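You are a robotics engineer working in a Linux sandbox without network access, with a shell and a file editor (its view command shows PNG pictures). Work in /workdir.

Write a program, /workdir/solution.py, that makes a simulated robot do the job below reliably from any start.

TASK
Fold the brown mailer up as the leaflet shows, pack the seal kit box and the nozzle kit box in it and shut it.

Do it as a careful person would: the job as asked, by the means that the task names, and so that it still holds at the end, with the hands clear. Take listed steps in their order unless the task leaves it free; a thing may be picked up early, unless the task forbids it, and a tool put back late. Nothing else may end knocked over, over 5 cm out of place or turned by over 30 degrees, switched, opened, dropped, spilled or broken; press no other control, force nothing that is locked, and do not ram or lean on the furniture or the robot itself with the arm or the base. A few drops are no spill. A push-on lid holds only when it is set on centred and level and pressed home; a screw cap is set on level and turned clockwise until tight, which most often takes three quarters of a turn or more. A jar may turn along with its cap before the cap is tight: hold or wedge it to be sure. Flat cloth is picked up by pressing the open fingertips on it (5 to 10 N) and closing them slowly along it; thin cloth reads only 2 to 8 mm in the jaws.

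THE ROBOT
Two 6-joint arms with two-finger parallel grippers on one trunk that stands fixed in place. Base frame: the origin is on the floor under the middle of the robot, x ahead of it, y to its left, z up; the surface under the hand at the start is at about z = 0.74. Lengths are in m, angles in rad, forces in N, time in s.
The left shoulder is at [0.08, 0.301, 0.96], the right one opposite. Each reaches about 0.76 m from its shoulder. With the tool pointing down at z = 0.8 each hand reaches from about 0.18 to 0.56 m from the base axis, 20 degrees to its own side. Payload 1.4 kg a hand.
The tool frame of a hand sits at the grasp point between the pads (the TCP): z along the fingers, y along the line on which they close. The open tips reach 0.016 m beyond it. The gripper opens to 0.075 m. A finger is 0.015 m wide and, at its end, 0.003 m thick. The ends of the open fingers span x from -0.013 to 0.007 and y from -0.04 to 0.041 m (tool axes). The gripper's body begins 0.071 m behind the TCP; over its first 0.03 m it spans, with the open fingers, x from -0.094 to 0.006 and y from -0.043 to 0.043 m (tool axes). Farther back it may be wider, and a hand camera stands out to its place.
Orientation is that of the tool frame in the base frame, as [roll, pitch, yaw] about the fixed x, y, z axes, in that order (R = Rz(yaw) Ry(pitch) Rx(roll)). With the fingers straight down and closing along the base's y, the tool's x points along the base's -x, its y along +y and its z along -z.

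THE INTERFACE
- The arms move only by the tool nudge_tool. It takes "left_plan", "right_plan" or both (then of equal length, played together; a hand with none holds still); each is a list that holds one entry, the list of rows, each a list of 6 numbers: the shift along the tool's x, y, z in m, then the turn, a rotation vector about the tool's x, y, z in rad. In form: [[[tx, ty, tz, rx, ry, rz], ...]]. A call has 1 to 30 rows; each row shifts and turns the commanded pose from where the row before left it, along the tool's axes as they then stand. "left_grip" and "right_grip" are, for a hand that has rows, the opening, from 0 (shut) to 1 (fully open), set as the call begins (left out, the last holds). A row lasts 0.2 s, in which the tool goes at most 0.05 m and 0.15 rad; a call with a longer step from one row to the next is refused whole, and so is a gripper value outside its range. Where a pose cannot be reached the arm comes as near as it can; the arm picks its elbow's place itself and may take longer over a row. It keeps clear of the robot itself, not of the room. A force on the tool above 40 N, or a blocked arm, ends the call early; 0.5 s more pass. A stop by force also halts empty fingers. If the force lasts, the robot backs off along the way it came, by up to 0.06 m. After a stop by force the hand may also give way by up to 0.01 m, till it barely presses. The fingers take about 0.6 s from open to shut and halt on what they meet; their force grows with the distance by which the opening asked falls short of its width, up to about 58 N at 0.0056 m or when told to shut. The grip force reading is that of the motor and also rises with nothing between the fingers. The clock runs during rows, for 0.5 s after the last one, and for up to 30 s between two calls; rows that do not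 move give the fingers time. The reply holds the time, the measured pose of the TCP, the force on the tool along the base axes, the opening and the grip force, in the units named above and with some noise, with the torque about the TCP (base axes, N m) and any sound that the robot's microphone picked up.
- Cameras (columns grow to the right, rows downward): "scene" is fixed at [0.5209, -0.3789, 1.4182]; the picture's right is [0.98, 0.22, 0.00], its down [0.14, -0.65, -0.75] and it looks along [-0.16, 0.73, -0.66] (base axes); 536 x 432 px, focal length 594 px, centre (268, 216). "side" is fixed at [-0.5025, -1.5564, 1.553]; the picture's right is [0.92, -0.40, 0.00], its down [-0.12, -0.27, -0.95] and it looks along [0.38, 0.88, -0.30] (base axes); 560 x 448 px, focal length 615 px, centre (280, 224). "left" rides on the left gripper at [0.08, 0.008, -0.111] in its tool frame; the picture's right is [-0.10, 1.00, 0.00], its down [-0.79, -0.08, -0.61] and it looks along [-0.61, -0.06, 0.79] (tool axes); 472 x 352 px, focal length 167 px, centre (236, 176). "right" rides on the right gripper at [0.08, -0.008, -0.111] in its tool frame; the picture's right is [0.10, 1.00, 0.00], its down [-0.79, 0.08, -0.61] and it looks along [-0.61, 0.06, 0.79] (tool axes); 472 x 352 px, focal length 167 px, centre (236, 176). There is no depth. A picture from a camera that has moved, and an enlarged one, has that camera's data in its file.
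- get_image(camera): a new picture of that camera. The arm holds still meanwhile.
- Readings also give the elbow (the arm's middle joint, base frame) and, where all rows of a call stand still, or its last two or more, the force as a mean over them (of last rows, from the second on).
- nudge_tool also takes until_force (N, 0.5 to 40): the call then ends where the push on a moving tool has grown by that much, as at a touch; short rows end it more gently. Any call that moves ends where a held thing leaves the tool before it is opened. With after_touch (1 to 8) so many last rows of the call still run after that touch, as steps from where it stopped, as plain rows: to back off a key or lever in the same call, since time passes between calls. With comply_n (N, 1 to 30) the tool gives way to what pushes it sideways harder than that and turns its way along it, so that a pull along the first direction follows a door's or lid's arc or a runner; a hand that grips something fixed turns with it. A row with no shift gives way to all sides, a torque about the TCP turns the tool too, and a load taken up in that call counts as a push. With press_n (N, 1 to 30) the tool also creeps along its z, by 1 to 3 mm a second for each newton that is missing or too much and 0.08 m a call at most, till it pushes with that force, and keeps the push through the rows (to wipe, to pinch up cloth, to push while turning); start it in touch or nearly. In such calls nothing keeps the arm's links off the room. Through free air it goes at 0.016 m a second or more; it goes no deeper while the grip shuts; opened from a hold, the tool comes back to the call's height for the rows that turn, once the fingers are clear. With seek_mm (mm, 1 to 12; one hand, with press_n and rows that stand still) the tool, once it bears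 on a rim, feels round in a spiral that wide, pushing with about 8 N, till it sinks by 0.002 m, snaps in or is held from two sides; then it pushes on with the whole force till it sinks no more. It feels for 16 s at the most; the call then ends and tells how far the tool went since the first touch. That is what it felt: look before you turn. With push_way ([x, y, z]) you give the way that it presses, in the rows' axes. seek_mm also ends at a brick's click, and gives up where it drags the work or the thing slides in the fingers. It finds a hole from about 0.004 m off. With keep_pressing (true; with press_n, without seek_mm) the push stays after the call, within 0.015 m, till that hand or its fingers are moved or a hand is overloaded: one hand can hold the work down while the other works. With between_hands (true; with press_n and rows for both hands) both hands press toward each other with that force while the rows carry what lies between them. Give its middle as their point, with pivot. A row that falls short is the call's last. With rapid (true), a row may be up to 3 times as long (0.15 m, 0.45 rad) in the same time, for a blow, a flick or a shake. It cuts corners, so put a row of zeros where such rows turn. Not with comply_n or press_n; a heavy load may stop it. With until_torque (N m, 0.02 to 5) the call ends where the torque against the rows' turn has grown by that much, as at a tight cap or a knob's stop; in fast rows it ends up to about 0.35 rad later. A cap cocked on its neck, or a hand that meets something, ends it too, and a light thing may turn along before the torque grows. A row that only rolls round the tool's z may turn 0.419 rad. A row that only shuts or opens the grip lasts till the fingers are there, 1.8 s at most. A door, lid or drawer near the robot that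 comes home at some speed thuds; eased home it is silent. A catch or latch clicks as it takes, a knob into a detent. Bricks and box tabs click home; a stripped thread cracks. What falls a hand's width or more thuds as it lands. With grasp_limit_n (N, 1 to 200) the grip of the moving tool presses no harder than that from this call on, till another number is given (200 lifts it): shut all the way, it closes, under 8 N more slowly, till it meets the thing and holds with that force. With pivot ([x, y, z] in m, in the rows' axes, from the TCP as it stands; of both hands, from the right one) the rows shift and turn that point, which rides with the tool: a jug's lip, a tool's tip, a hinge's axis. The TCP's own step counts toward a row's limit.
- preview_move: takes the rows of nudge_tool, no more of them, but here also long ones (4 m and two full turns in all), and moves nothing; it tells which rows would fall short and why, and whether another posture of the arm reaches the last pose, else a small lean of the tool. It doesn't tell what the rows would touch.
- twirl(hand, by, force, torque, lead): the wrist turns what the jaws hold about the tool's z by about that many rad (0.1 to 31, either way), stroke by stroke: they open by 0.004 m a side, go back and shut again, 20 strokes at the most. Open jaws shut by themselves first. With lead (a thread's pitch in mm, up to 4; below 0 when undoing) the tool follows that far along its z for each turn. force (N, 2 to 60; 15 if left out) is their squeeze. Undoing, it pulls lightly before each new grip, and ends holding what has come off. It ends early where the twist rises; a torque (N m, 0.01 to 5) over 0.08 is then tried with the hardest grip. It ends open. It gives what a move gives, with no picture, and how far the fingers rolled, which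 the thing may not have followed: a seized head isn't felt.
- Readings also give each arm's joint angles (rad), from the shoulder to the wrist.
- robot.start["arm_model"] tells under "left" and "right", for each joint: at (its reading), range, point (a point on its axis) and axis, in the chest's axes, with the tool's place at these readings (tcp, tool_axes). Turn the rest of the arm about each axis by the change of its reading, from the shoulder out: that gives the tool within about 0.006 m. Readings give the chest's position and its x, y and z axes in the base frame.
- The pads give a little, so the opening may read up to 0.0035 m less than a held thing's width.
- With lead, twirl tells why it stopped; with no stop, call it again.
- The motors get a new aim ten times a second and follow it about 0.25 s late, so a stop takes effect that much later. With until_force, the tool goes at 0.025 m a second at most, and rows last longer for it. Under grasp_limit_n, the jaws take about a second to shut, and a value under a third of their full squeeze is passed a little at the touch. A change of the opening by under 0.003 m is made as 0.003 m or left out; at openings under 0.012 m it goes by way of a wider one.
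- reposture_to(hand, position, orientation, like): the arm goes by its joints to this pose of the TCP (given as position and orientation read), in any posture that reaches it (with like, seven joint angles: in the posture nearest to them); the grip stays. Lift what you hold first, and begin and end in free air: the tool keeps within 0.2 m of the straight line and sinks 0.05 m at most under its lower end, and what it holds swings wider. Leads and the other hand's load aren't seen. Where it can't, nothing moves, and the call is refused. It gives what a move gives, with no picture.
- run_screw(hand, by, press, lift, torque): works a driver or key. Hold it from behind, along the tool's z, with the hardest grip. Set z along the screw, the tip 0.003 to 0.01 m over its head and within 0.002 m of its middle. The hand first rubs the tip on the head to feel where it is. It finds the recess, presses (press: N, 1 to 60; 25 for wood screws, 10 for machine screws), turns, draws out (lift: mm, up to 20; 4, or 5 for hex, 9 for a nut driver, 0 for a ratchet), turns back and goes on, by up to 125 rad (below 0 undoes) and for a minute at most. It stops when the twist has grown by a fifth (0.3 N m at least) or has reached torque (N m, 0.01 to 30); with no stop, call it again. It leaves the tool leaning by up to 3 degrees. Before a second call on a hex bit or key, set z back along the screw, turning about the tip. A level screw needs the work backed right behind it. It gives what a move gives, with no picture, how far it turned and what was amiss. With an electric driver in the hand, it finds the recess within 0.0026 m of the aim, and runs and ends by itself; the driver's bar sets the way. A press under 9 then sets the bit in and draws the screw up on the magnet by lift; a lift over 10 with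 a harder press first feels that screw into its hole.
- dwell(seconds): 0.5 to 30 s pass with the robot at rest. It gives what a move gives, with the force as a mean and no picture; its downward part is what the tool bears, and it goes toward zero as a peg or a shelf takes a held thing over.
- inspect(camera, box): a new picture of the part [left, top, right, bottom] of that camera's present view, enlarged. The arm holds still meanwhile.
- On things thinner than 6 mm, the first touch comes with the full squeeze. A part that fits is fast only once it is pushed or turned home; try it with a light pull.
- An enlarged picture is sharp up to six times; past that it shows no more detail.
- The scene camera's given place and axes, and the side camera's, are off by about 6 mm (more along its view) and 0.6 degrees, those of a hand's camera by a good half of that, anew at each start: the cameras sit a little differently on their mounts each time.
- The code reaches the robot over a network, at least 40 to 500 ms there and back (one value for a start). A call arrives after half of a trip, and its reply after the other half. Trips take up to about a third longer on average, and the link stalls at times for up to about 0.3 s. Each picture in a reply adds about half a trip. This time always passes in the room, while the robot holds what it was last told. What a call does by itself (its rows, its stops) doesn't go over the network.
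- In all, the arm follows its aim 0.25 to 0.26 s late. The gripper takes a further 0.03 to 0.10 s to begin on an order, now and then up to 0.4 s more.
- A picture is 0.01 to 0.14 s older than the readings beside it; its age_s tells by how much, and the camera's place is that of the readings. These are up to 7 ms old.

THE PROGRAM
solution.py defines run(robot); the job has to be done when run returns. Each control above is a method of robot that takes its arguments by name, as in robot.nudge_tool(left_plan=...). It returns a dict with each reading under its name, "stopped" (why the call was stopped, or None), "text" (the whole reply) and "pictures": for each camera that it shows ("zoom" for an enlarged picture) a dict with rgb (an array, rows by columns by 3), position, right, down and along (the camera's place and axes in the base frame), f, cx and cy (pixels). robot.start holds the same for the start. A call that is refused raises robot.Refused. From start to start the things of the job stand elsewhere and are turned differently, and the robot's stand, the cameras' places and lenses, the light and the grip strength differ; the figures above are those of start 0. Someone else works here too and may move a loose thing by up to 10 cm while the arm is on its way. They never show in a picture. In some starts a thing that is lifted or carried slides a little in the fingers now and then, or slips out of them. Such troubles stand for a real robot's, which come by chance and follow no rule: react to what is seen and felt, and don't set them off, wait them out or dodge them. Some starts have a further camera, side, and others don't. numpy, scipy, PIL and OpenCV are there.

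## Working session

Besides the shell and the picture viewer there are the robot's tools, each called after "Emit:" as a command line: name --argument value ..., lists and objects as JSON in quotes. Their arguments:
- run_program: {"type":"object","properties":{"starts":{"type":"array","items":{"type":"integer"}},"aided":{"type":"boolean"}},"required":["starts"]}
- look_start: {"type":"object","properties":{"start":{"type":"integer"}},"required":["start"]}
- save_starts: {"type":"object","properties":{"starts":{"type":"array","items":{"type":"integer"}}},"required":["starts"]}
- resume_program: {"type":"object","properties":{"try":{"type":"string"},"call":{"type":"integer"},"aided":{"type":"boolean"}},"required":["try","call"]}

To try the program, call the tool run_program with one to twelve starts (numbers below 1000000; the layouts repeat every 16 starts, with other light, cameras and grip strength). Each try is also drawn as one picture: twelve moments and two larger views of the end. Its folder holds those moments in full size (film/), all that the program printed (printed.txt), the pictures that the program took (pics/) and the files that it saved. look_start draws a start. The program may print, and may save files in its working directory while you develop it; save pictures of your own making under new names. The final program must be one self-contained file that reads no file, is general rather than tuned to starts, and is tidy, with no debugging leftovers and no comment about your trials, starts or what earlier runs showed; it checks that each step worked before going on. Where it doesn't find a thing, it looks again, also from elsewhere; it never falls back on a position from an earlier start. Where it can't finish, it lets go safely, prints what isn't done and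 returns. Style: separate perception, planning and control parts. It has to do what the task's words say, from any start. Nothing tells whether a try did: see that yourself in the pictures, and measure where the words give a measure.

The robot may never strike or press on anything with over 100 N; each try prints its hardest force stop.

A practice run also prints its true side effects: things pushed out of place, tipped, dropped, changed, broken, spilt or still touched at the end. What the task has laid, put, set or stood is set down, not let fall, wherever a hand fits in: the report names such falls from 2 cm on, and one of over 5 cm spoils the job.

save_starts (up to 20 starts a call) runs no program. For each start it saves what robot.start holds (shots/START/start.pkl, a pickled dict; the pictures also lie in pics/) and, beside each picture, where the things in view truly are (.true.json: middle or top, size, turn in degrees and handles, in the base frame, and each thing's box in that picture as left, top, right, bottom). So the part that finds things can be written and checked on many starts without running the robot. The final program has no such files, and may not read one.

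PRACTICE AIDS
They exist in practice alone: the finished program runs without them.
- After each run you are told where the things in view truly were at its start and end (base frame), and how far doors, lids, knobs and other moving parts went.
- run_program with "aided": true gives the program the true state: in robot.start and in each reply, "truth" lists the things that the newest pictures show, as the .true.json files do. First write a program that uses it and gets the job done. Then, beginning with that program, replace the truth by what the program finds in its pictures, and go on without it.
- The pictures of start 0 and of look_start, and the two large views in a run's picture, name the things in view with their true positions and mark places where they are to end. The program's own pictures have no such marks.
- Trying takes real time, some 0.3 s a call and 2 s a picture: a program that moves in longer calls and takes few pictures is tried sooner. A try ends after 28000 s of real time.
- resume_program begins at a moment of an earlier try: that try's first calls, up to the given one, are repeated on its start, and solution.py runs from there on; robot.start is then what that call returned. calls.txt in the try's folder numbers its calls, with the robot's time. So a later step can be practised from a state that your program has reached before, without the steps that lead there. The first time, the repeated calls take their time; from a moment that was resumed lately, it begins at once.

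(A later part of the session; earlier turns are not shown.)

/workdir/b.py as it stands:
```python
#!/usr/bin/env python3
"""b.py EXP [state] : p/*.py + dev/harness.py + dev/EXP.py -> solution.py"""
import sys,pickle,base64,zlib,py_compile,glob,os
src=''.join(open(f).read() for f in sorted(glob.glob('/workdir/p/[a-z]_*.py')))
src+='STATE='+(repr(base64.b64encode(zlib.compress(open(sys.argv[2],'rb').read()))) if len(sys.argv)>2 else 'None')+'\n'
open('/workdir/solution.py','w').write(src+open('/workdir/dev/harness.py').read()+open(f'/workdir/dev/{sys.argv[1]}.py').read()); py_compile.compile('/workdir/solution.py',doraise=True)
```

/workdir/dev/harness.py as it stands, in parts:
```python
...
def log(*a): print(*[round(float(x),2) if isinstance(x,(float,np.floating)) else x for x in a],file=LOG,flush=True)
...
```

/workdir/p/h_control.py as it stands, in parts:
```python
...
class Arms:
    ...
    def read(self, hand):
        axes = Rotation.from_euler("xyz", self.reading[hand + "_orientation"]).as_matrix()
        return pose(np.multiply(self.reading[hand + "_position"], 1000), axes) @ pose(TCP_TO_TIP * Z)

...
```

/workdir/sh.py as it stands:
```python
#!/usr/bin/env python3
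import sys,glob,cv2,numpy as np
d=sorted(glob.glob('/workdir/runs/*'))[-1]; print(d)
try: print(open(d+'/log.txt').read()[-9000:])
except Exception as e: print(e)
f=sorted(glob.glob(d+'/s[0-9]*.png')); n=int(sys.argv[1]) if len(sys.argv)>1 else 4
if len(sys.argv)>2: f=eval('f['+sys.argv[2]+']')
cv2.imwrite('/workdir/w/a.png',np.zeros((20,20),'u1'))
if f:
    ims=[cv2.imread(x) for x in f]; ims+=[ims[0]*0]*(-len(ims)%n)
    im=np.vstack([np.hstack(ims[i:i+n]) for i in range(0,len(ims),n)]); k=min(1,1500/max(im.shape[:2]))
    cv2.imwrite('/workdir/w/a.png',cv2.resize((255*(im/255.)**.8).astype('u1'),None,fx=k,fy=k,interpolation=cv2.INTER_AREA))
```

```bash
cd /workdir && cat p/j_job.py dev/harness.py dev/t3.py dev/all.py
```

```text
# ======================================================================================
# The job
# ======================================================================================

def stages(kits):
    """The steps in their order, in groups that can be made without moving the mailer."""
    seal, nozzle = kits
    ears = [Ear(name + " ear") for name in ("left back", "right back", "right front", "left front")]
    return [[Roll("front", WALL_HEIGHT, (-60, -40, 40, 60))],
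            [Roll("tuck", TUCK_END - TUCK_Y, (-35, 0, 35)), Hoist(), Crease("front"), Crease("back")],
            ears + [Rock("left"), Rock("right"), Stand(), Wrap("left"), Seat("left"), Wrap("right"), Seat("right")],
            [Drag(seal)], [Pack(seal, 0)], [Drag(nozzle)], [Pack(nozzle, seal.size[2])],
            [Wing("left wing"), Wing("right wing")], [Tuck()]]


class Job:
    ATTEMPTS = 9

    def __init__(self, robot):
        self.arms = Arms(robot)
        self.eyes, self.kits = Eyes(self.arms), kit_boxes()
        self.scene = Scene(None, dict.fromkeys(CREASES, 0.0), None)
        self.hands = Hands(self.arms, self.eyes, self.scene)

    def sight(self, hand):
        """Looks at the flat blank to learn where a hand truly is. Gives the view, if it served."""
        model = self.arms.models[hand]
        view = self.eyes.view(hand, self.scene.points(), (15, 4) if len(model.sightings) < 3 else (8, 1.5))
        if not locate_camera(view, self.scene.mailer):
            log('  sight', hand, 'failed', locate_camera.fit.count, locate_camera.fit.agreement)  #D
            return []
        self.arms.calibrate(hand, model.sightings + [(self.arms.joints(hand), view.camera)])
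        return [view]

    def find_blank(self):
        """Finds the flat blank from where the cameras are, and makes a first, wary map of the table."""
        arms, eyes, scene = self.arms, self.eyes, self.scene
        views = {name: eyes.view(name, None, (15, 4) if name in HANDS else (10, 1.5)) for name in ("scene",) + HANDS}
        blank, score = find_blank([views["scene"]])
        if score < .6:
            blank, score = find_blank(views.values())
        located = [name for name, view in views.items() if locate_camera(view, blank)]
        eyes.scene_camera = views["scene"].camera
        for hand in HANDS:
            arms.calibrate(hand, [(arms.joints(hand), views[hand].camera)] if hand in located else [])
        rough = Ground.around(*bare_table(views.values(), blank, [], Ground.CELL))
        under_arms = np.any([Ground.within(np.vstack(arms.points(hand)), 40) for hand in HANDS], 0)
        scene.mailer, scene.bare = blank, Ground(np.clip(rough.heights, 35, np.where(under_arms, 110, 300)), rough.table)
        log('blank', xyw(blank), score, located)  #D
        return bool(located)

    def calibrate(self):
        """Looks at the blank from all round with each hand. Gives the views if they agree with each other."""
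        arms, eyes, scene, views = self.arms, self.eyes, self.scene, []
        for hand in HANDS:
            self.hands.park(OTHER[hand])
            for number, tool in enumerate(survey_poses(hand, arms.models[hand].mount, self.hands.router(hand), scene.mailer, 7)):
                try:
                    arms.travel(hand, tool, FULL_OPENING, scene)
                except Trouble:
                    continue
                views += self.sight(hand) + ([eyes.view(hand)] if number % 3 == 2 else [])
        self.hands.park_both()
        close, last = eyes.view("scene", scene.points(), (10, 1.5)), self.sight("left") + self.sight("right")
        log('residuals', *[model.misfits for model in arms.models.values()], len(last))  #D
        steady = all(len(model.misfits) > 5 and np.median(model.misfits) < 2.5 for model in arms.models.values())
        if not (steady and last and locate_camera(close, scene.mailer)):
            return None
        eyes.scene_camera = close.camera
        return views + self.views()

    def survey(self):
        """Finds the flat blank, calibrates the cameras and the arms on it, finds the kit boxes and maps the table."""
        arms, eyes, scene = self.arms, self.eyes, self.scene
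        for _ in range(4):
            views = self.find_blank() and self.calibrate()
            if views:
                break
            self.hands.park_both()
        else:
            raise Trouble("the flat mailer is not in sight")
        change = frame_error(arms.models)
        eyes.scene_camera, scene.mailer = change @ eyes.scene_camera, change @ scene.mailer
        for view in views:
            view.camera = change @ view.camera
        for hand, model in arms.models.items():
            arms.calibrate(hand, [(q, change @ camera) for q, camera in model.sightings])
        for kit in self.kits:
            self.find_kit(kit, views)
        dump(views, blank=scene.mailer, kits=[kit.place for kit in self.kits])  #D
        scene.bare, scene.kits = Ground.around(*bare_table(views, scene.mailer, self.kits, Ground.CELL)), list(self.kits)

    def views(self, points=None):
        return [self.eyes.view(name, points) for name in ("scene",) + HANDS]

    def close_views(self, kit, place):
        points = apply(place, kit.corners * 1.4)
        return [self.eyes.view(name, points) for name in self.eyes.facing(points)]

    def spot(self, kit, place, views=None):
        """Looks closely for a kit box near this pose. Tells whether it is there."""
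        views = views or self.close_views(kit, place)
        found = fit_kit(kit, views, place)
        dump(views, kit=kit.name, place=place, found=found)  #D
        kit.place = kit.place if found is None else found
        return found is not None

    def views_from_elsewhere(self, place):
        """Pictures of the table round a place, from one pose of a hand after another."""
        for hand in sorted(HANDS, key=lambda hand: np.linalg.norm(SHOULDER[hand] - place_of(place))):
            self.hands.park(OTHER[hand])
            for tool in survey_poses(hand, self.arms.models[hand].mount, self.hands.router(hand), place, 3):
                self.arms.travel(hand, tool, FULL_OPENING, self.scene)
                yield [self.eyes.view(hand), self.eyes.view("scene")]

    def find_kit(self, kit, views):
        """Finds a kit box on the table, in these pictures or else from elsewhere."""
        for views in itertools.chain([views], self.views_from_elsewhere(self.scene.mailer if kit.place is None else kit.place)):
            if any(self.spot(kit, place) for place in kit_candidates(kit, views)):
                return
        raise Trouble(f"the {kit.name} is not in sight")

    def find_mailer(self, guesses, loose):
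        """Finds how the mailer lies and how far its creases are bent, near these guesses or else farther off."""
        scene = self.scene
        for attempt in range(4):
            self.hands.park_both()
            views = self.views(np.vstack([apply(mailer, card_points(angles)) for mailer, angles in guesses[:2]]))
            fit, shapes = fit_mailer(views, guesses, loose), [angles for _, angles in guesses]
            report(self, views, guesses, loose, fit)  #D
            if fit.agreement > (.78 if attempt else .88) and fit.count > 120:
                scene.mailer, scene.angles = fit.mailer, fit.angles | dict.fromkeys(locked(fit.angles), 90.0)
                return
            if fit.agreement < .6:
                views = self.views()
                fits = [fit_mailer(views, [(place, angles) for angles in shapes], loose) for place in search_mailer(views, shapes[0], scene.mailer)]
                fit = max(fits, key=lambda fit: fit.agreement)
            scene.mailer, guesses = fit.mailer, [(fit.mailer, angles) for angles in shapes + [fit.angles]]
            loose = [name for name in CREASES if name in loose or attempt and name not in locked(fit.angles)]
        raise Trouble("the mailer is not in sight")

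    def look(self, step, before):
        """Finds what has come of a step that was begun with the mailer at `before`."""
        scene, states = self.scene, [step.angles, *step.options[0].states, {**step.angles, **step.outcome()}]
        if isinstance(step, (Wrap, Seat)) and self.arms.clicks:
            heard = dict.fromkeys((step.side + " top", step.side + " inner"), 90.0)
            scene.angles, *states = (state | heard for state in (scene.angles, *states))
        guesses = [(scene.mailer, scene.angles)] + [(before @ state.get("place", np.eye(4)), state) for state in states]
        self.find_mailer(guesses, [name for name in CREASES if np.ptp([state[name] for state in states]) > 10])
        if isinstance(step, (Drag, Pack)) and not self.spot(step.kit, step.kit.place):
            self.find_kit(step.kit, self.views())
        scene.kits = [kit for kit in self.kits if kit in scene.kits and kit is not getattr(step, "kit", None) or not kit.lies_in(scene.mailer)]
        views = [self.eyes.view("scene")] if scene.kits else []
        for kit in scene.kits:
            if kit_gone(kit, views) and not self.spot(kit, kit.place):
                self.find_kit(kit, self.views())
                log('   kit moved', kit.name, xyw(kit.place))  #D

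    def check(self, hand, kit=None):
        """With a hand poised, makes sure that the mailer, or else this kit box, is where it was when the step was planned."""
        scene = self.scene
        if kit:
            planned, views = kit.place, self.close_views(kit, kit.place)
            seen = self.spot(kit, planned, views)
            if carry_length(planned, kit.place) > 20 or not seen and kit_gone(kit, views):
                raise Trouble(f"the {kit.name} has been moved")
            return
        views = [self.eyes.view(name, scene.points()) for name in ("scene", OTHER[hand])]
        fit = CardFit(views, scene.mailer, scene.angles, (20, 5)).refine((8, 5, 4, 3))
        if fit.agreement < .85 or carry_length(fit.mailer, scene.mailer) > 3: log('   check', fit.agreement, fit.count, xyw(inverse(scene.mailer) @ fit.mailer))  #D
        if carry_length(fit.mailer, scene.mailer) > 7 if fit.agreement > .6 else mailer_gone(scene.mailer, scene.angles, views):
            dump(views, guesses=[(scene.mailer, scene.angles)], loose=[])  #D
            raise Trouble("the mailer has been moved")

    def attempt(self, step, choice):
        """Makes a step and looks at what came of it. Tells whether it went as planned."""
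        log('STEP', step.name, choice.hand, f'{choice.cost:.1f}', *[f'{k}={np.round(v, 1)}' for k, v in choice.notes.items() if np.ndim(v) < 2])  #D
        before = self.scene.mailer
        try:
            self.hands.make(step, choice, self.check)
            made = True
        except Trouble as trouble:
            print(f"{step.name}: {trouble}")
            log('TROUBLE', trouble); self.hands.note('trouble')  #D
            self.hands.let_go()
            made = False
        self.scene.failures += [(hand, before @ strokes.tools[0, 0])
                                for hand, strokes in ((choice.hand, choice.stroke), (OTHER[choice.hand], choice.hold)) if strokes and not made]
        self.look(step, before)
        return made

    def move_mailer(self, goal):
        """Slides the mailer to a place, with a new grip as often as it takes."""
        scene = self.scene
        if goal is not scene.mailer: log('MOVE', xyw(scene.mailer), xyw(goal))  #D
        for _ in range(8):
            way = find_slide(scene, goal) if carry_length(scene.mailer, goal) > 14 else None
            if way is None:
                return
            leads = ((Lead if has_handle(scene) else Shove)(inverse(scene.mailer) @ way[:count], angles=dict(scene.angles)) for count in (15, 12, 9, 6, 4))
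            lead, choice = next(((lead, choice) for lead in leads if (choice := lead.choose(scene)) and choice.cost < 4), (None, None))
            if not lead:
                raise Trouble("no arm can move the mailer")
            self.attempt(lead, choice)

    def make_room(self, steps, stay):
        """Moves the mailer to where as many as possible of these steps can be made."""
        steps = in_turn(steps, dict(self.scene.angles))
        for count in sorted({len(steps), (len(steps) + 1) // 2, 1}, reverse=True):
            place = find_place(steps[:count], self.scene, stay)
            if place is not None:
                return self.move_mailer(place)
        raise Trouble("there is no room for it")

    def work(self, stage):
        scene, placed = self.scene, False
        for number, step in enumerate(stage):
            made, scene.failures, self.arms.effort = step.SHOWS, [], 1.0
            for attempt in itertools.count():
                if made and step.done(scene):
                    break
                if attempt == self.ATTEMPTS:
                    raise Trouble(f"{step.name} did not work")
                choice = placed and (step := replace(step, angles=dict(scene.angles))).choose(scene)
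                if not choice or attempt % 3 == 2:
                    self.make_room(stage[number:], stay=bool(choice) or not placed)
                    choice, placed = (step := replace(step, angles=dict(scene.angles))).choose(scene), True
                if choice:
                    made = self.attempt(step, choice) or step.SHOWS
            self.passed(step)  #D


# ---------------- development harness ----------------
import pickle,base64,zlib,time,traceback
np.set_printoptions(precision=1,suppress=True,linewidth=200,legacy='1.25')
LOG=open('log.txt','w')
def log(*a): print(*[round(float(x),2) if isinstance(x,(float,np.floating)) else x for x in a],file=LOG,flush=True)
TNAME={'front wall':'front','back wall':'back','lid':'lid','tuck flap':'tuck'}
for _s in SIDES: TNAME.update({f'{_s} front ear':f'{_s} front ear',f'{_s} back ear':f'{_s} back ear',f'{_s} outer wall':f'{_s} outer',f'{_s} wall top':f'{_s} top',f'{_s} inner wall':f'{_s} inner',f'{_s} lid wing':f'{_s} wing'})
def short(n): return ''.join(w[0] for w in n.split()) if ' ' in n else n
def xyw(M): return np.r_[place_of(M)[:2],yaw_of(M)]
class Dev:
    T=np.eye(4); n=0; k=0; things={}; tilt=0; cams={}; truth=[]; aided=False; watch=(); step=None; passed=0; looks=0; angles={}; dry=False; t0=time.time(); use_truth=True; stop=99
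_call=Arms.call
def call(self,name,**kw):
    r=_call(self,name,**kw); Dev.n+=1
    if r['pictures'] if 'pictures' in r else False: Dev.truth=Dev.truth+r.get('truth',[])
    extra=[l for l in r['text'].split('\n') if not l.startswith(('time','left_','right_','chest','stops so','head pan')) and 'joints allow' not in l]
    if extra and name in('nudge_tool','dwell'): log('   !',Dev.n,' | '.join(extra)[:200])
    return r
Arms.call=call
def absorb(truth,scene):
    pts={};M=None
    for t in truth:
        n=t['name']
        if n=='brown mailer': M=t
        elif n[13:] in TNAME: p=TNAME[n[13:]]; scene.angles[p]=t['now']; pts[p]=np.array(t['pivot'])*1000
        elif 'mailer' not in n and 'centre' in t: Dev.things[n if 'kit' in n else n+str(np.round(t['centre'][:2],2))]=t
    Dev.seen=set(pts)
    if M is None: return
    def known(p): return p=='floor' or p in pts and known(PANELS[p].parent)
    pts=[(p,v) for p,v in pts.items() if known(p) and 'ear' not in p and 'wing' not in p]
    P=panel_poses(scene.angles); Dev.tilt=M['tilt']
    A=np.array([[0,0,0]]+[apply(P[p],PANELS[p].pivot) for p,_ in pts]); B=np.array([np.array(M['centre'])*1000]+[b for _,b in pts])
    x=least_squares(lambda x:np.r_[(apply(on_table(*x),A)-B)[:,:2].ravel(),wrap(x[2]-M['yaw'])],[*B[0,:2],M['yaw']],loss='soft_l1').x
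    scene.mailer=Dev.T@on_table(*x)
def true_kit(n):
    t=Dev.things[n]; return Dev.T@on_table(*np.array(t['centre'][:2])*1000,t['yaw'])
def true_scene(scene):
    s=Scene(scene.mailer,dict(scene.angles),None); absorb(Dev.truth,s); return s
def changes(s,since):
    D=inverse(since.mailer)@s.mailer
    return f'dM={xyw(D)} '+(f'tilt={Dev.tilt} ' if Dev.tilt>1 else '')+' '.join(f'{short(k)}={v:.0f}' for k,v in s.angles.items() if abs(v-Dev.angles.get(k,0))>1.9)
_view=Eyes.view
def view(self,name,points=None,spread=None):
    v=_view(self,name,points,spread); v.name=name; return v
Eyes.view=view
_init=View.__init__
def vinit(self,picture,*a): _init(self,picture,*a); self.picture={k:picture[k] for k in('rgb','f','cx','cy')}
View.__init__=vinit
def dump(views,**kw):
    pickle.dump(dict(views=[({**v.picture,'rgb':cv2.imencode('.png',v.picture['rgb'])[1]},v.camera,v.spread,v.name) for v in views],**kw),open(f'look{Dev.looks:02d}.pkl','wb')); Dev.looks+=1
def report(self,views,guesses,loose,fit):
    sc=self.scene; s=Scene(fit.mailer,fit.angles,None); out=''
    if Dev.aided:
        t=true_scene(s); e=xyw(inverse(t.mailer)@s.mailer); out=f'ERR {e} '+' '.join(f'{short(k)}{v-t.angles[k]:+.0f}' for k,v in s.angles.items() if abs(v-t.angles[k])>3.5); Dev.truth=[]
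    dump(views,guesses=guesses,loose=loose,step=Dev.step); Dev.tilt=0
    log(f'   look{Dev.looks-1} [{Dev.n}] t={time.time()-Dev.t0:.0f} ag={fit.agreement:.2f}/{fit.count}',changes(s,sc),out); Dev.angles=dict(s.angles)
_views=Job.views
def views(self,points=None): Dev.truth=[]; return _views(self,points)
Job.views=views
def snap(self,lab,cams=('scene',),c=None,half=None):
    Dev.truth=[]; P=card_points(self.scene.angles); c=(P.min(0)+P.max(0))/2 if c is None else c; half=half or np.ptp(P,axis=0).max()*.6
    for cam in cams:
        if cam in HANDS: r=self.arms.call('get_image',camera=cam); im=r['pictures'][cam]['rgb']
        else:
            T,f,W,H=Dev.cams[cam]; d=apply(inverse(T)@self.scene.mailer,vec(*c)); u=vec(W,H)/2+f*d[:2]/d[2]; hw=f*half/d[2]
            r=self.arms.call('inspect',camera=cam,box=[int(max(0,u[0]-hw)),int(max(0,u[1]-hw*.8)),int(min(W,u[0]+hw)),int(min(H,u[1]+hw*.8))]); im=r['pictures']['zoom']['rgb']
        im=cv2.resize(im,(480,384),interpolation=cv2.INTER_AREA); cv2.putText(im,f'{Dev.n} {lab}',(4,18),0,.6,(255,255,0),2)
        cv2.imwrite(f's{Dev.k:03d}.png',im[...,::-1]); Dev.k+=1
def note(self,lab):
    if Dev.dry: return
    a=self.arms; Mi=inverse(self.scene.mailer); out=''
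    if lab=='trouble' or any(w in Dev.step for w in Dev.watch):
        snap(self,lab,('side',) if 'side' in Dev.cams and Dev.side else ('scene',)); out=changes(true_scene(self.scene),self.scene) if Dev.aided else ''
    log(f'   [{Dev.n}]',lab,*[f"{h[0].upper()} err{Mi[:3,:3]@place_of(a.tool(h)-a.last[h].tool)} w{a.opening(h):.1f}" for h in HANDS if max(apart(a.last[h].tool,self.lookouts[h][1]))>3],out)
Dev.side=True
Hands.note=note
_attempt=Job.attempt
def attempt(self,step,choice): Dev.step=step.name; return _attempt(self,step,choice)
Job.attempt=attempt
class Stop(Exception): pass
def passed(self,step):
    Dev.passed+=1; save(self,f'{Dev.passed:02d}')
    if Dev.passed>=Dev.stop: raise Stop()
Job.passed=passed
def save(self,name):
    a=self.arms; sc=self.scene
    pickle.dump(dict(dev={k:getattr(Dev,k) for k in('n','things','cams','T','passed','angles','aided','looks')},aim=a.aim,last={h:w.__dict__ for h,w in a.last.items()},models={h:m.__dict__ for h,m in a.models.items()},grips=a.grips,
        mailer=sc.mailer,angles=sc.angles,w={h:a.opening(h) for h in HANDS},ground=(sc.bare.heights.astype('f4'),sc.bare.table),
        kits=[(k.place,k in sc.kits) for k in self.kits],cam=self.eyes.scene_camera,lookouts=self.hands.lookouts,
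        lenses={n:{**{k:p[k] for k in('f','cx','cy')},'rgb':p['rgb'].shape[:2]} for n,p in self.eyes.lenses.items()}),open(name+'.st','wb'))
    log('   saved',name,'call',Dev.n)
def restore(robot,d):
    a=Arms.__new__(Arms); a.robot,a.reading,a.clicks,a.grips,a.effort=robot,robot.start,0,d['grips'],1.
    for k,v in d['dev'].items(): setattr(Dev,k,v)
    a.aim=d['aim']; a.last={h:Way(**w) for h,w in d['last'].items()}; a.models={}
    for h,m in d['models'].items(): a.models[h]=ArmModel(h,None); a.models[h].__dict__.update(m)
    j=Job.__new__(Job); j.arms=a; j.eyes=Eyes.__new__(Eyes); j.eyes.arms,j.eyes.scene_camera=a,d['cam']
    j.eyes.lenses={n:{**p,'rgb':np.zeros(p['rgb'],bool)} for n,p in d['lenses'].items()}
    j.kits=kit_boxes()
    for k,(p,_) in zip(j.kits,d['kits']): k.place=p
    j.scene=Scene(d['mailer'],d['angles'],Ground(*d['ground']),[k for k,(_,out) in zip(j.kits,d['kits']) if out])
    j.hands=Hands(a,j.eyes,j.scene); j.hands.lookouts=d['lookouts']
    if 'left_position' not in a.reading: a.wait(.5)
    return j
def setup(robot):
    if STATE: return restore(robot,pickle.loads(zlib.decompress(base64.b64decode(STATE))))
    j=Job(robot); t=time.time(); Dev.aided='truth' in robot.start
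    Dev.cams={k:(picture_pose(p),p['f'],p['rgb'].shape[1],p['rgb'].shape[0]) for k,p in robot.start['pictures'].items() if k not in HANDS}
    j.survey(); log('survey took',time.time()-t,'sim',j.arms.reading['time'])
    if Dev.aided:
        s=Scene(None,{},None); absorb(robot.start['truth'],s); first=s.mailer; absorb(Dev.truth[-60:],s); log('moved',xyw(s.mailer)-xyw(first))
        Dev.T=j.scene.mailer@inverse(s.mailer); log('frame',xyw(j.scene.mailer)-xyw(s.mailer))
        for k in j.kits:
            if k.name in Dev.things: e=xyw(inverse(true_kit(k.name))@k.place); log(k.name,'error',e[:2],wrap(e[2],180))
    save(j,'00')
    return j
def whole(j):
    skip=Dev.passed
    for stage in stages(j.kits):
        if skip<len(stage): j.work(stage[skip:])
        skip=max(skip-len(stage),0)
    log('FINISHED')
def run(robot):
    j=None
    try: j=setup(robot); main(j)
    except Stop: log('stopped')
    except Exception as e: log('ABORT',traceback.format_exc()[-900:] if not isinstance(e,Trouble) else e)
    log('took',time.time()-Dev.t0)
def main(j):
    Dev.watch=("rolling",); Dev.side=False
    def lock(self,wrap,choice): pass
    w=Hands.wrap; n=Hands.note
    def note(self,lab):
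        if 'lead' not in lab or '160' in lab: n(self,lab+f" z={(inverse(self.scene.mailer)@self.arms.tool('left'))[2,3]:.1f} c{self.arms.clicks}")
    Hands.note=note
    def wrap(self,wrap,choice):
        w(self,wrap,choice); arms,hand=self.arms,choice.hand
        tool=self.scene.mailer@wrap.tool(choice.notes,wrap.stations()[-1])[0]
        for squeeze in (12,16,9):
            if arms.clicks: break
            arms.move({hand:[Way(arms.tool(hand))]},rest=2,openings={hand:16},grasp_limit_n=200)
            goal=aim=pose(6*Z)@tool
            for _ in range(3):
                arms.move({hand:[Way(aim)]},rest=1); aim=pose(.8*place_of(goal-arms.tool(hand)))@aim
            self.note('raised')
            arms.grip(hand,0,25,rest=6); self.note('pinched')
            here=arms.last[hand].tool
            arms.move({hand:[Way(here)]},rest=3,grasp_limit_n=squeeze,openings={hand:0})
            for f in (12,22):
                arms.move({hand:[Way(here,-f*Z)]},rest=4); self.note(f'sq{squeeze} F{f} g{arms.reading[hand+"_grasp_force"]}')
        arms.move({hand:[Way(arms.tool(hand))]},rest=2,openings={hand:40},grasp_limit_n=200); self.note('opened')
        arms.move({hand:[Way(arms.last[hand].tool@pose(-85*Z))]}); self.note('left')
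    Hands.wrap=wrap; Hands.lock=lock
    s=Wrap('left',angles=dict(j.scene.angles)); j.attempt(s,s.choose(j.scene))
def main(j):
    Dev.watch=("drawing","packing"); whole(j)
```

```bash
cd /workdir && ./b.py t3 runs/080_start43/12.st && wc -l solution.py && grep -n "saved 12" runs/080_start43/log.txt && cat dryall.sh && (./dryall.sh runs/080_start32/14.st runs/080_start33/12.st > /tmp/dry_all.txt 2>&1 &) ; sleep 1; echo started
```

```text
2913 solution.py
104:   saved 12 call 395
#!/bin/bash
# dryall.sh STATES...: dry runs, two at a time; results in /tmp/dry_*/log.txt
export OMP_NUM_THREADS=1 OPENBLAS_NUM_THREADS=1
printf '%s\n' "$@" | xargs -P2 -I{} sh -c './dry.py {} >/dev/null 2>&1'
started
```

Emit:
resume_program --try "runs/080_start43" --call 395 --aided true

```text
start 43: the program ran to its end; ended at 1019 s after 85 calls; force stops 1, the hardest at 40 N; side effects: none; picture: runs/081_start43/film.png
truly, at the start (base frame, m): brown mailer middle [0.449, -0.105, 0.741], turned -113.0 degrees; seal kit box middle [0.654, 0.118, 0.75], turned -130.0 degrees; brown mailer inside top [0.452, -0.107, 0.743], turned -113.0 degrees; nozzle kit box middle [0.352, -0.377, 0.75], turned -75.0 degrees; inlet valve middle [0.337, -0.525, 0.753], turned -85.0 degrees; inlet valve middle [0.295, -0.483, 0.753], turned -110.0 degrees; leaflet middle [0.411, -0.733, 0.873], turned -135.0 degrees; inlet valve middle [0.252, -0.441, 0.753], turned -135.0 degrees; port cap middle [0.124, -0.473, 0.751], turned -135.0 degrees; port cap middle [0.168, -0.429, 0.751], turned -135.0 degrees; port cap middle [0.211, -0.385, 0.751], turned -135.0 degrees; brown mailer right inner wall middle [0.376, -0.279, 0.741], turned to -0.0 degrees (shut 90.0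, open 0.0); brown mailer right wall top middle [0.389, -0.248, 0.741], turned to -0.0 degrees (shut 90.0, open 0.0); brown mailer right outer wall middle [0.403, -0.216, 0.741], turned to -0.0 degrees (shut 90.0, open 0.0)
truly, at the end (base frame, m): brown mailer middle [0.45, -0.094, 0.741], turned -94.0 degrees; seal kit box middle [0.654, 0.118, 0.75], turned -130.0 degrees; brown mailer inside top [0.454, -0.094, 0.743], turned -94.0 degrees; nozzle kit box middle [0.352, -0.377, 0.75], turned -75.0 degrees; inlet valve middle [0.295, -0.483, 0.753], turned -110.0 degrees; inlet valve middle [0.337, -0.525, 0.753], turned -85.0 degrees; inlet valve middle [0.252, -0.441, 0.753], turned -135.0 degrees; brown mailer right inner wall middle [0.437, -0.276, 0.778], turned to 1.1 degrees (shut 90.0, open 0.0); port cap middle [0.211, -0.385, 0.751], turned -135.0 degrees; brown mailer right wall top middle [0.439, -0.244, 0.765], turned to 1.0 degrees (shut 90.0, open 0.0); brown mailer right lid wing middle [0.505, -0.198, 0.854], turned to 0.3 degrees (shut 90.0, open 0.0); port cap middle [0.168, -0.429, 0.751], turned -135.0 degrees; brown mailer right outer wall middle [0.442, -0.212, 0.753], turned to 20.6 degrees (shut 90.0, open 0.0); brown mailer left wall top middle [0.459, 0.033, 0.794], turned to 41.7 degrees (shut 90.0, open 0.0); brown mailer right front ear middle [0.415, -0.175, 0.772], turned to 93.2 degrees (shut 90.0, open 0.0); port cap middle [0.124, -0.473, 0.751], turned -135.0 degrees
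truly, parts that move: brown mailer right inner wall turns from 90 (shut) to 0 (open) degrees: -0 at the start, -0.1 to 1.2 on the way, 1.1 at the end; brown mailer right wall top turns from 90 (shut) to 0 (open) degrees: -0 at the start, -0.1 to 3 on the way, 1 at the end; brown mailer right outer wall turns from 90 (shut) to 0 (open) degrees: -0 at the start, -0 to 49 on the way, 20.6 at the end; brown mailer right back ear turns from 90 (shut) to 0 (open) degrees: 0 at the start, -24.1 to 146.2 on the way, 86.8 at the end; brown mailer right lid wing turns from 90 (shut) to 0 (open) degrees: 0 at the start, 0 to 0.4 on the way, 0.3 at the end; brown mailer left outer wall turns from 90 (shut) to 0 (open) degrees: -0 at the start, -0.1 to 90.4 on the way, 51.7 at the end; brown mailer left wall top turns from 90 (shut) to 0 (open) degrees: -0 at the start, -0.1 to 75.8 on the way, 41.7 at the end; brown mailer left inner wall turns from 90 (shut) to 0 (open) degrees: -0 at the start, -0 to 116.1 on the way, 69.6 at the end
```

```bash
cd /workdir && ./sh.py 5
```

```text
/workdir/runs/081_start43
STEP rolling in the left side wall left 2.0 y=-6.0 flip=-1.0 pitch=-25.0
   check 0.83 418 [-0.1 -0.1  0.1]
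   [423] 160 lead [-11.2 -11.7] z=6.3 c0 L err[ 1.7 11.   9.9] w28.9 R err[ 4.9 -5.8 -4.8] w2.7 dM=[ 0.5 -4.4 -1.2] front=91 back=85 lfe=89 lbe=89 lo=89 lt=76 li=86
   [428] pinched z=5.3 c0 L err[0.9 3.3 2.8] w8.7 R err[ 5.  -5.9 -4.8] w2.7 dM=[ 0.5 -4.7 -0.8] front=91 back=85 lfe=90 lbe=90 lo=90 lt=69 li=111
   [433] raised z=14.7 c0 L err[ 4.2 -5.1 -3.1] w16.0 R err[ 4.9 -5.9 -4.8] w2.7 dM=[ 0.5 -4.7 -0.8] front=91 back=84 lfe=90 lbe=90 lo=90 lt=66 li=107
   [435] pinched z=15.7 c0 L err[ 1.4 -4.8 -2.1] w8.7 R err[ 4.9 -5.9 -4.8] w2.7 dM=[ 0.4 -4.7 -0.8] front=91 back=84 lfe=90 lbe=90 lo=90 lt=68 li=112
   [438] sq12 F12 g31.1 z=11.9 c0 L err[ 1.4 -8.3 -5.9] w8.7 R err[ 4.9 -5.8 -4.8] w2.7 dM=[ 0.4 -4.7 -0.8] front=91 back=84 lfe=90 lbe=90 lo=90 lt=68 li=112
   [440] sq12 F22 g30.7 z=11.2 c0 L err[ 1.4 -9.  -6.6] w8.7 R err[ 4.9 -5.8 -4.9] w2.7 dM=[ 0.4 -4.7 -0.8] front=91 back=84 lfe=90 lbe=90 lo=90 lt=68 li=112
   [445] raised z=13.0 c0 L err[ 3.1 -6.8 -7.7] w15.6 R err[ 4.7 -5.9 -4.8] w2.7 dM=[-0.  -5.  -0.7] front=91 back=84 lfe=90 lbe=90 lo=90 lt=65 li=108
   [447] pinched z=13.5 c0 L err[ 0.2 -5.9 -7.2] w8.4 R err[ 4.7 -5.9 -4.8] w2.7 dM=[ 0.1 -4.7 -0.8] front=91 back=84 lfe=90 lbe=90 lo=90 lt=66 li=114
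   [450] sq16 F12 g37.5 z=9.9 c0 L err[  0.3  -9.4 -10.8] w8.4 R err[ 4.7 -5.8 -4.9] w2.7 dM=[ 0.1 -4.8 -0.8] front=91 back=84 lfe=90 lbe=90 lo=90 lt=66 li=114
   [452] sq16 F22 g36.8 z=9.0 c0 L err[  0.4 -10.3 -11.8] w8.4 R err[ 4.7 -5.8 -4.9] w2.7 dM=[-0.  -5.  -0.7] front=91 back=84 lfe=90 lbe=90 lo=90 lt=66 li=114
   [457] raised z=15.4 c0 L err[ 1.7 -6.8 -7. ] w15.6 R err[ 4.4 -5.9 -4.9] w2.7 dM=[-0.3 -5.  -0.7] front=91 back=84 lfe=90 lbe=90 lo=90 lt=64 li=109
   [459] pinched z=16.1 c0 L err[-0.6 -6.  -6.3] w8.4 R err[ 4.4 -5.9 -4.9] w2.7 dM=[-0.3 -4.7 -0.8] front=91 back=84 lfe=90 lbe=90 lo=90 lt=64 li=116
   [462] sq9 F12 g37.5 z=12.4 c0 L err[ -0.4  -9.1 -10. ] w8.4 R err[ 4.4 -5.7 -4.9] w2.7 dM=[-0.3 -4.7 -0.8] front=91 back=84 lfe=90 lbe=90 lo=90 lt=64 li=116
   [464] sq9 F22 g36.9 z=11.4 c0 L err[ -0.7 -10.7 -10.9] w8.4 R err[ 4.4 -5.7 -4.9] w2.7 dM=[-0.5 -4.7 -0.8] front=91 back=84 lfe=90 lbe=90 lo=90 lt=64 li=116
   [466] opened z=7.1 c0 L err[-2.2 -1.7 -4.3] w40.7 R err[ 4.4 -5.8 -4.9] w2.7 dM=[-0.4 -4.8 -0.8] front=91 back=84 lfe=89 lbe=90 lo=89 lt=63 li=106
   [468] left z=85.1 c0 L err[-2.1 -0.1 -4.8] w40.7 R err[ 4.4 -5.8 -4.9] w2.7 dM=[-0.5 -4.7 -0.9] front=91 back=84 lfe=89 lbe=86 lo=52 lt=42 li=70
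   look24 [477] t=686 ag=0.94/767 dM=[-0.5 -4.6 -0.9] back=86 lo=56 li=109 ERR [-0.   0.2 -0. ] lt-42
    fit_kit seal kit box [641.6 134.1  52. ] [95.1  0. ]
    fit_kit seal kit box [641.9 133.8  52. ] [95.9]
took 688.15
```

View /workdir/w/a.png

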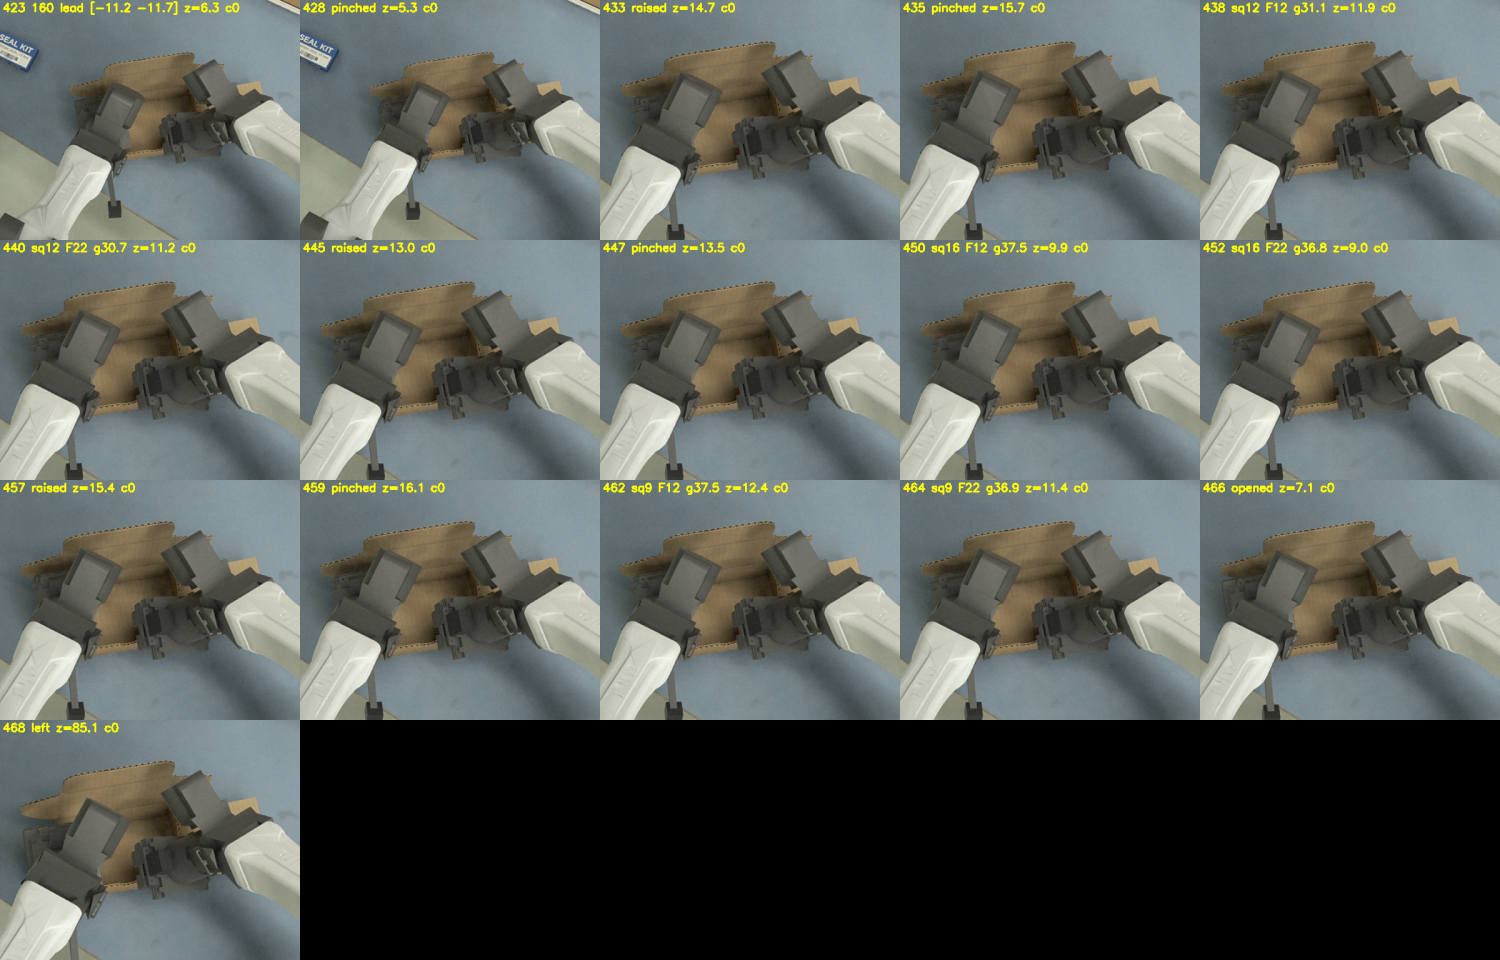

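```bash
cd /workdir && cat > w/locks.py <<'E'
import re,sys,glob
for d in sorted(glob.glob(f'runs/{sys.argv[1]}_start*')):
    L=open(d+'/log.txt').read().split('STEP ')
    for i,s in enumerate(L):
        if not s.startswith('rolling'): continue
        head=s.split('\n')[0].replace('rolling in the ','').replace('side wall ','')
        p=re.search(r'\[(\d+)\] pinched (.*)',s); c=re.search(r'\[(\d+)\] clicks (\d) (.*)',s); h=re.findall(r'! (\d+) .*heard: (.*)',s); lk=re.search(r'look\d+ .*?(dM.*)',s)
        ld=re.search(r'160 lead (\[.*?\])',s)
        print(d[-2:],head,'|',ld and ld[1],p and re.sub(r' +',' ',p[2]),'| click at',[int(c[1])-int(x) if c else x for x,_ in h], 'rel pinch',[int(x)-int(p[1]) for x,_ in h] if p else '', c and re.sub(r' +',' ',c[3]))
E
python3 w/locks.py 080 | cut -c1-220; python3 w/locks.py 071 | cut -c1-220
```

```text
32 left left 3.0 y=-3.0 flip=-1.0 pitch=-30.0 | [-10.   -5.7] L err[-0.4 11.1 4.9] w8.7 R err[0.4 0.6 0.6] w2.6  | click at [7] rel pinch [-2] L err[-0.4 10.7 4.9] w8.7 
35 left left 3.5 y=-12.0 flip=-1.0 pitch=-25.0 | [-12.6 -10.2] L err[0.3 9.3 4.6] w8.8 R err[1.4 0. 0.5] w2.4  | click at [] rel pinch [] L err[16.5 2.1 9.3] w12.6 
35 right right 2.8 y=-12.0 flip=1.0 pitch=-25.0 | [-5.5 -6.7] L err[-0.3 -0.4 0.6] w2.4 R err[-1.5 4.9 3.6] w8.8  | click at [0] rel pinch [11] R err[-11.2 -0.6 5.9] w12.6 
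36 left left 2.1 y=-21.0 flip=-1.0 pitch=-20.0 | [-9.6 -2.5] L err[-1.5 7. 1.9] w8.9 R err[ 3.3 1. -0.7] w2.6  | click at [0] rel pinch [7] L err[ 0.3 -1.1 -0.3] w9.1 
36 right right 4.4 y=0.0 flip=1.0 pitch=-30.0 | [-10.6 -14.1] L err[-2.6 0.5 -1.4] w2.6 R err[ 0.2 13.2 18.8] w8.6  | click at [0] rel pinch [9] R err[-0.6 1.1 -1.6] w9.8 
38 left left 7.4 y=12.0 flip=-1.0 pitch=-40.0 | [-19.  -24.7] L err[ 3.5 19.5 29.1] w9.0 R err[ 6.2 -3.5 -4.1] w2.5  | click at [0, -5] rel pinch [12, 17] L err[11.9 2.5 11.1] w11.2 
40 left left 3.3 y=-12.0 flip=-1.0 pitch=-25.0 | [-12.7 -12.4] L err[ 0.8 14. 10.5] w8.6 R err[ 1. 1.9 -0.1] w2.6  | click at [0] rel pinch [11] L err[9.5 2.9 9.8] w12.5 
40 right right 3.4 y=-9.0 flip=1.0 pitch=-25.0 | [-8.7 -8.9] L err[-2.7 1.8 -1.2] w2.6 R err[-0.2 -0.1 1.1] w8.8  | click at [0] rel pinch [10] R err[-7.4 0.8 2.6] w12.5 
40 right right 3.3 y=-3.0 flip=1.0 pitch=-30.0 | [ 1.2 -1.3] L err[-4.2 1.4 -3.4] w2.6 R err[ 0.5 -1.1 -0.7] w8.8  | click at [] rel pinch [] R err[-9.8 0.9 1.7] w18.5 
40 right right 3.3 y=-3.0 flip=1.0 pitch=-30.0 | [ 1. -1.] L err[-5.7 1.3 -2.9] w2.6 R err[-0.8 -0.1 1.5] w8.6  | click at [] rel pinch [] R err[-9.8 0.7 1.3] w18.2 
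40 right right 3.8 y=-3.0 flip=1.0 pitch=-30.0 | [ 1.1 -2.4] L err[-5.3 1.1 -4.1] w2.6 R err[-0.6 -1.2 1.1] w8.6  | click at [] rel pinch [] R err[-9.8 0.1 1.2] w18.5 
40 right right 4.0 y=-12.0 flip=1.0 pitch=-25.0 | [ 2.  -1.6] L err[-3.4 1.4 -2.3] w2.6 R err[ 0. -1.9 -0.6] w8.8  | click at [] rel pinch [] R err[-11.7 1.9 6.5] w16.4 
41 left left 2.7 y=-18.0 flip=-1.0 pitch=-20.0 | [ -4.4 -10. ] L err[1. 3.2 3.2] w8.7 R err[ 4.6 0.2 -1.3] w2.7  | click at [5] rel pinch [0] L err[1. 3.1 3.2] w8.7 
41 right right 3.1 y=-9.0 flip=1.0 pitch=-25.0 | [-8.5 -6.2] L err[-3.2 -0.4 -2.9] w2.7 R err[-1. 0.9 2.1] w8.7  | click at [7] rel pinch [-2] R err[-1.2 0.8 2. ] w8.7 
43 left left 2.0 y=-6.0 flip=-1.0 pitch=-25.0 | [-10.8 -13.1] L err[1.9 7.6 6.1] w8.7 R err[ 5.4 -6.9 -5.2] w2.7  | click at [] rel pinch [] L err[14.6 0. 9. ] w13.7 
46 left left 2.9 y=-12.0 flip=-1.0 pitch=-25.0 | [-10.5  -9.9] L err[0.9 6.1 4.6] w8.7 R err[ 0.8 -0. -1.9] w2.7  | click at [-1] rel pinch [13] L err[16.1 0.2 10. ] w12.6 
46 right right 3.8 y=-12.0 flip=1.0 pitch=-25.0 | [-8. -7.] L err[-12.1 -6.2 -6.6] w2.4 R err[-1.3 6.6 4.6] w8.7  | click at [0] rel pinch [10] R err[-7.3 -1.9 1.1] w12.9 
16 left left 2.3 y=-18.0 flip=-1.0 pitch=-20.0 | None L err[-0.5 2.1 2.6] w8.6 R err[ 4.1 1.3 -4.2] w2.6  | click at [0] rel pinch [10] L err[ 6.4 -2. -1.2] w14.3 
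21 left left 3.8 y=6.0 flip=-1.0 pitch=-35.0 | None L err[ 7.3 10.8 20.9] w19.3 R err[-0.6 0.5 -0.7] w2.7  | click at [-1] rel pinch [13] L err[-5.8 -7.3 -1.2] w16.2 
21 right right 5.1 y=9.0 flip=1.0 pitch=-35.0 | None L err[-7. -3.4 -0.2] w2.7 R err[-6.6 8.7 11.2] w21.8  | click at [0] rel pinch [10] R err[-4.7 0.3 1.7] w12.0 
27 left left 2.0 y=-12.0 flip=-1.0 pitch=-25.0 | None L err[2.2 6.8 7.1] w8.8 R err[0.8 2.3 1.3] w2.5  | click at [6] rel pinch [-1] L err[2.3 6.8 7.3] w8.8 
27 right right 2.8 y=-12.0 flip=1.0 pitch=-25.0 | None L err[-1.2 -2.4 -2. ] w2.8 R err[-1.7 5.7 10.2] w8.8  | click at [0] rel pinch [10] R err[-4.3 -1.7 -1.8] w13.6 
```

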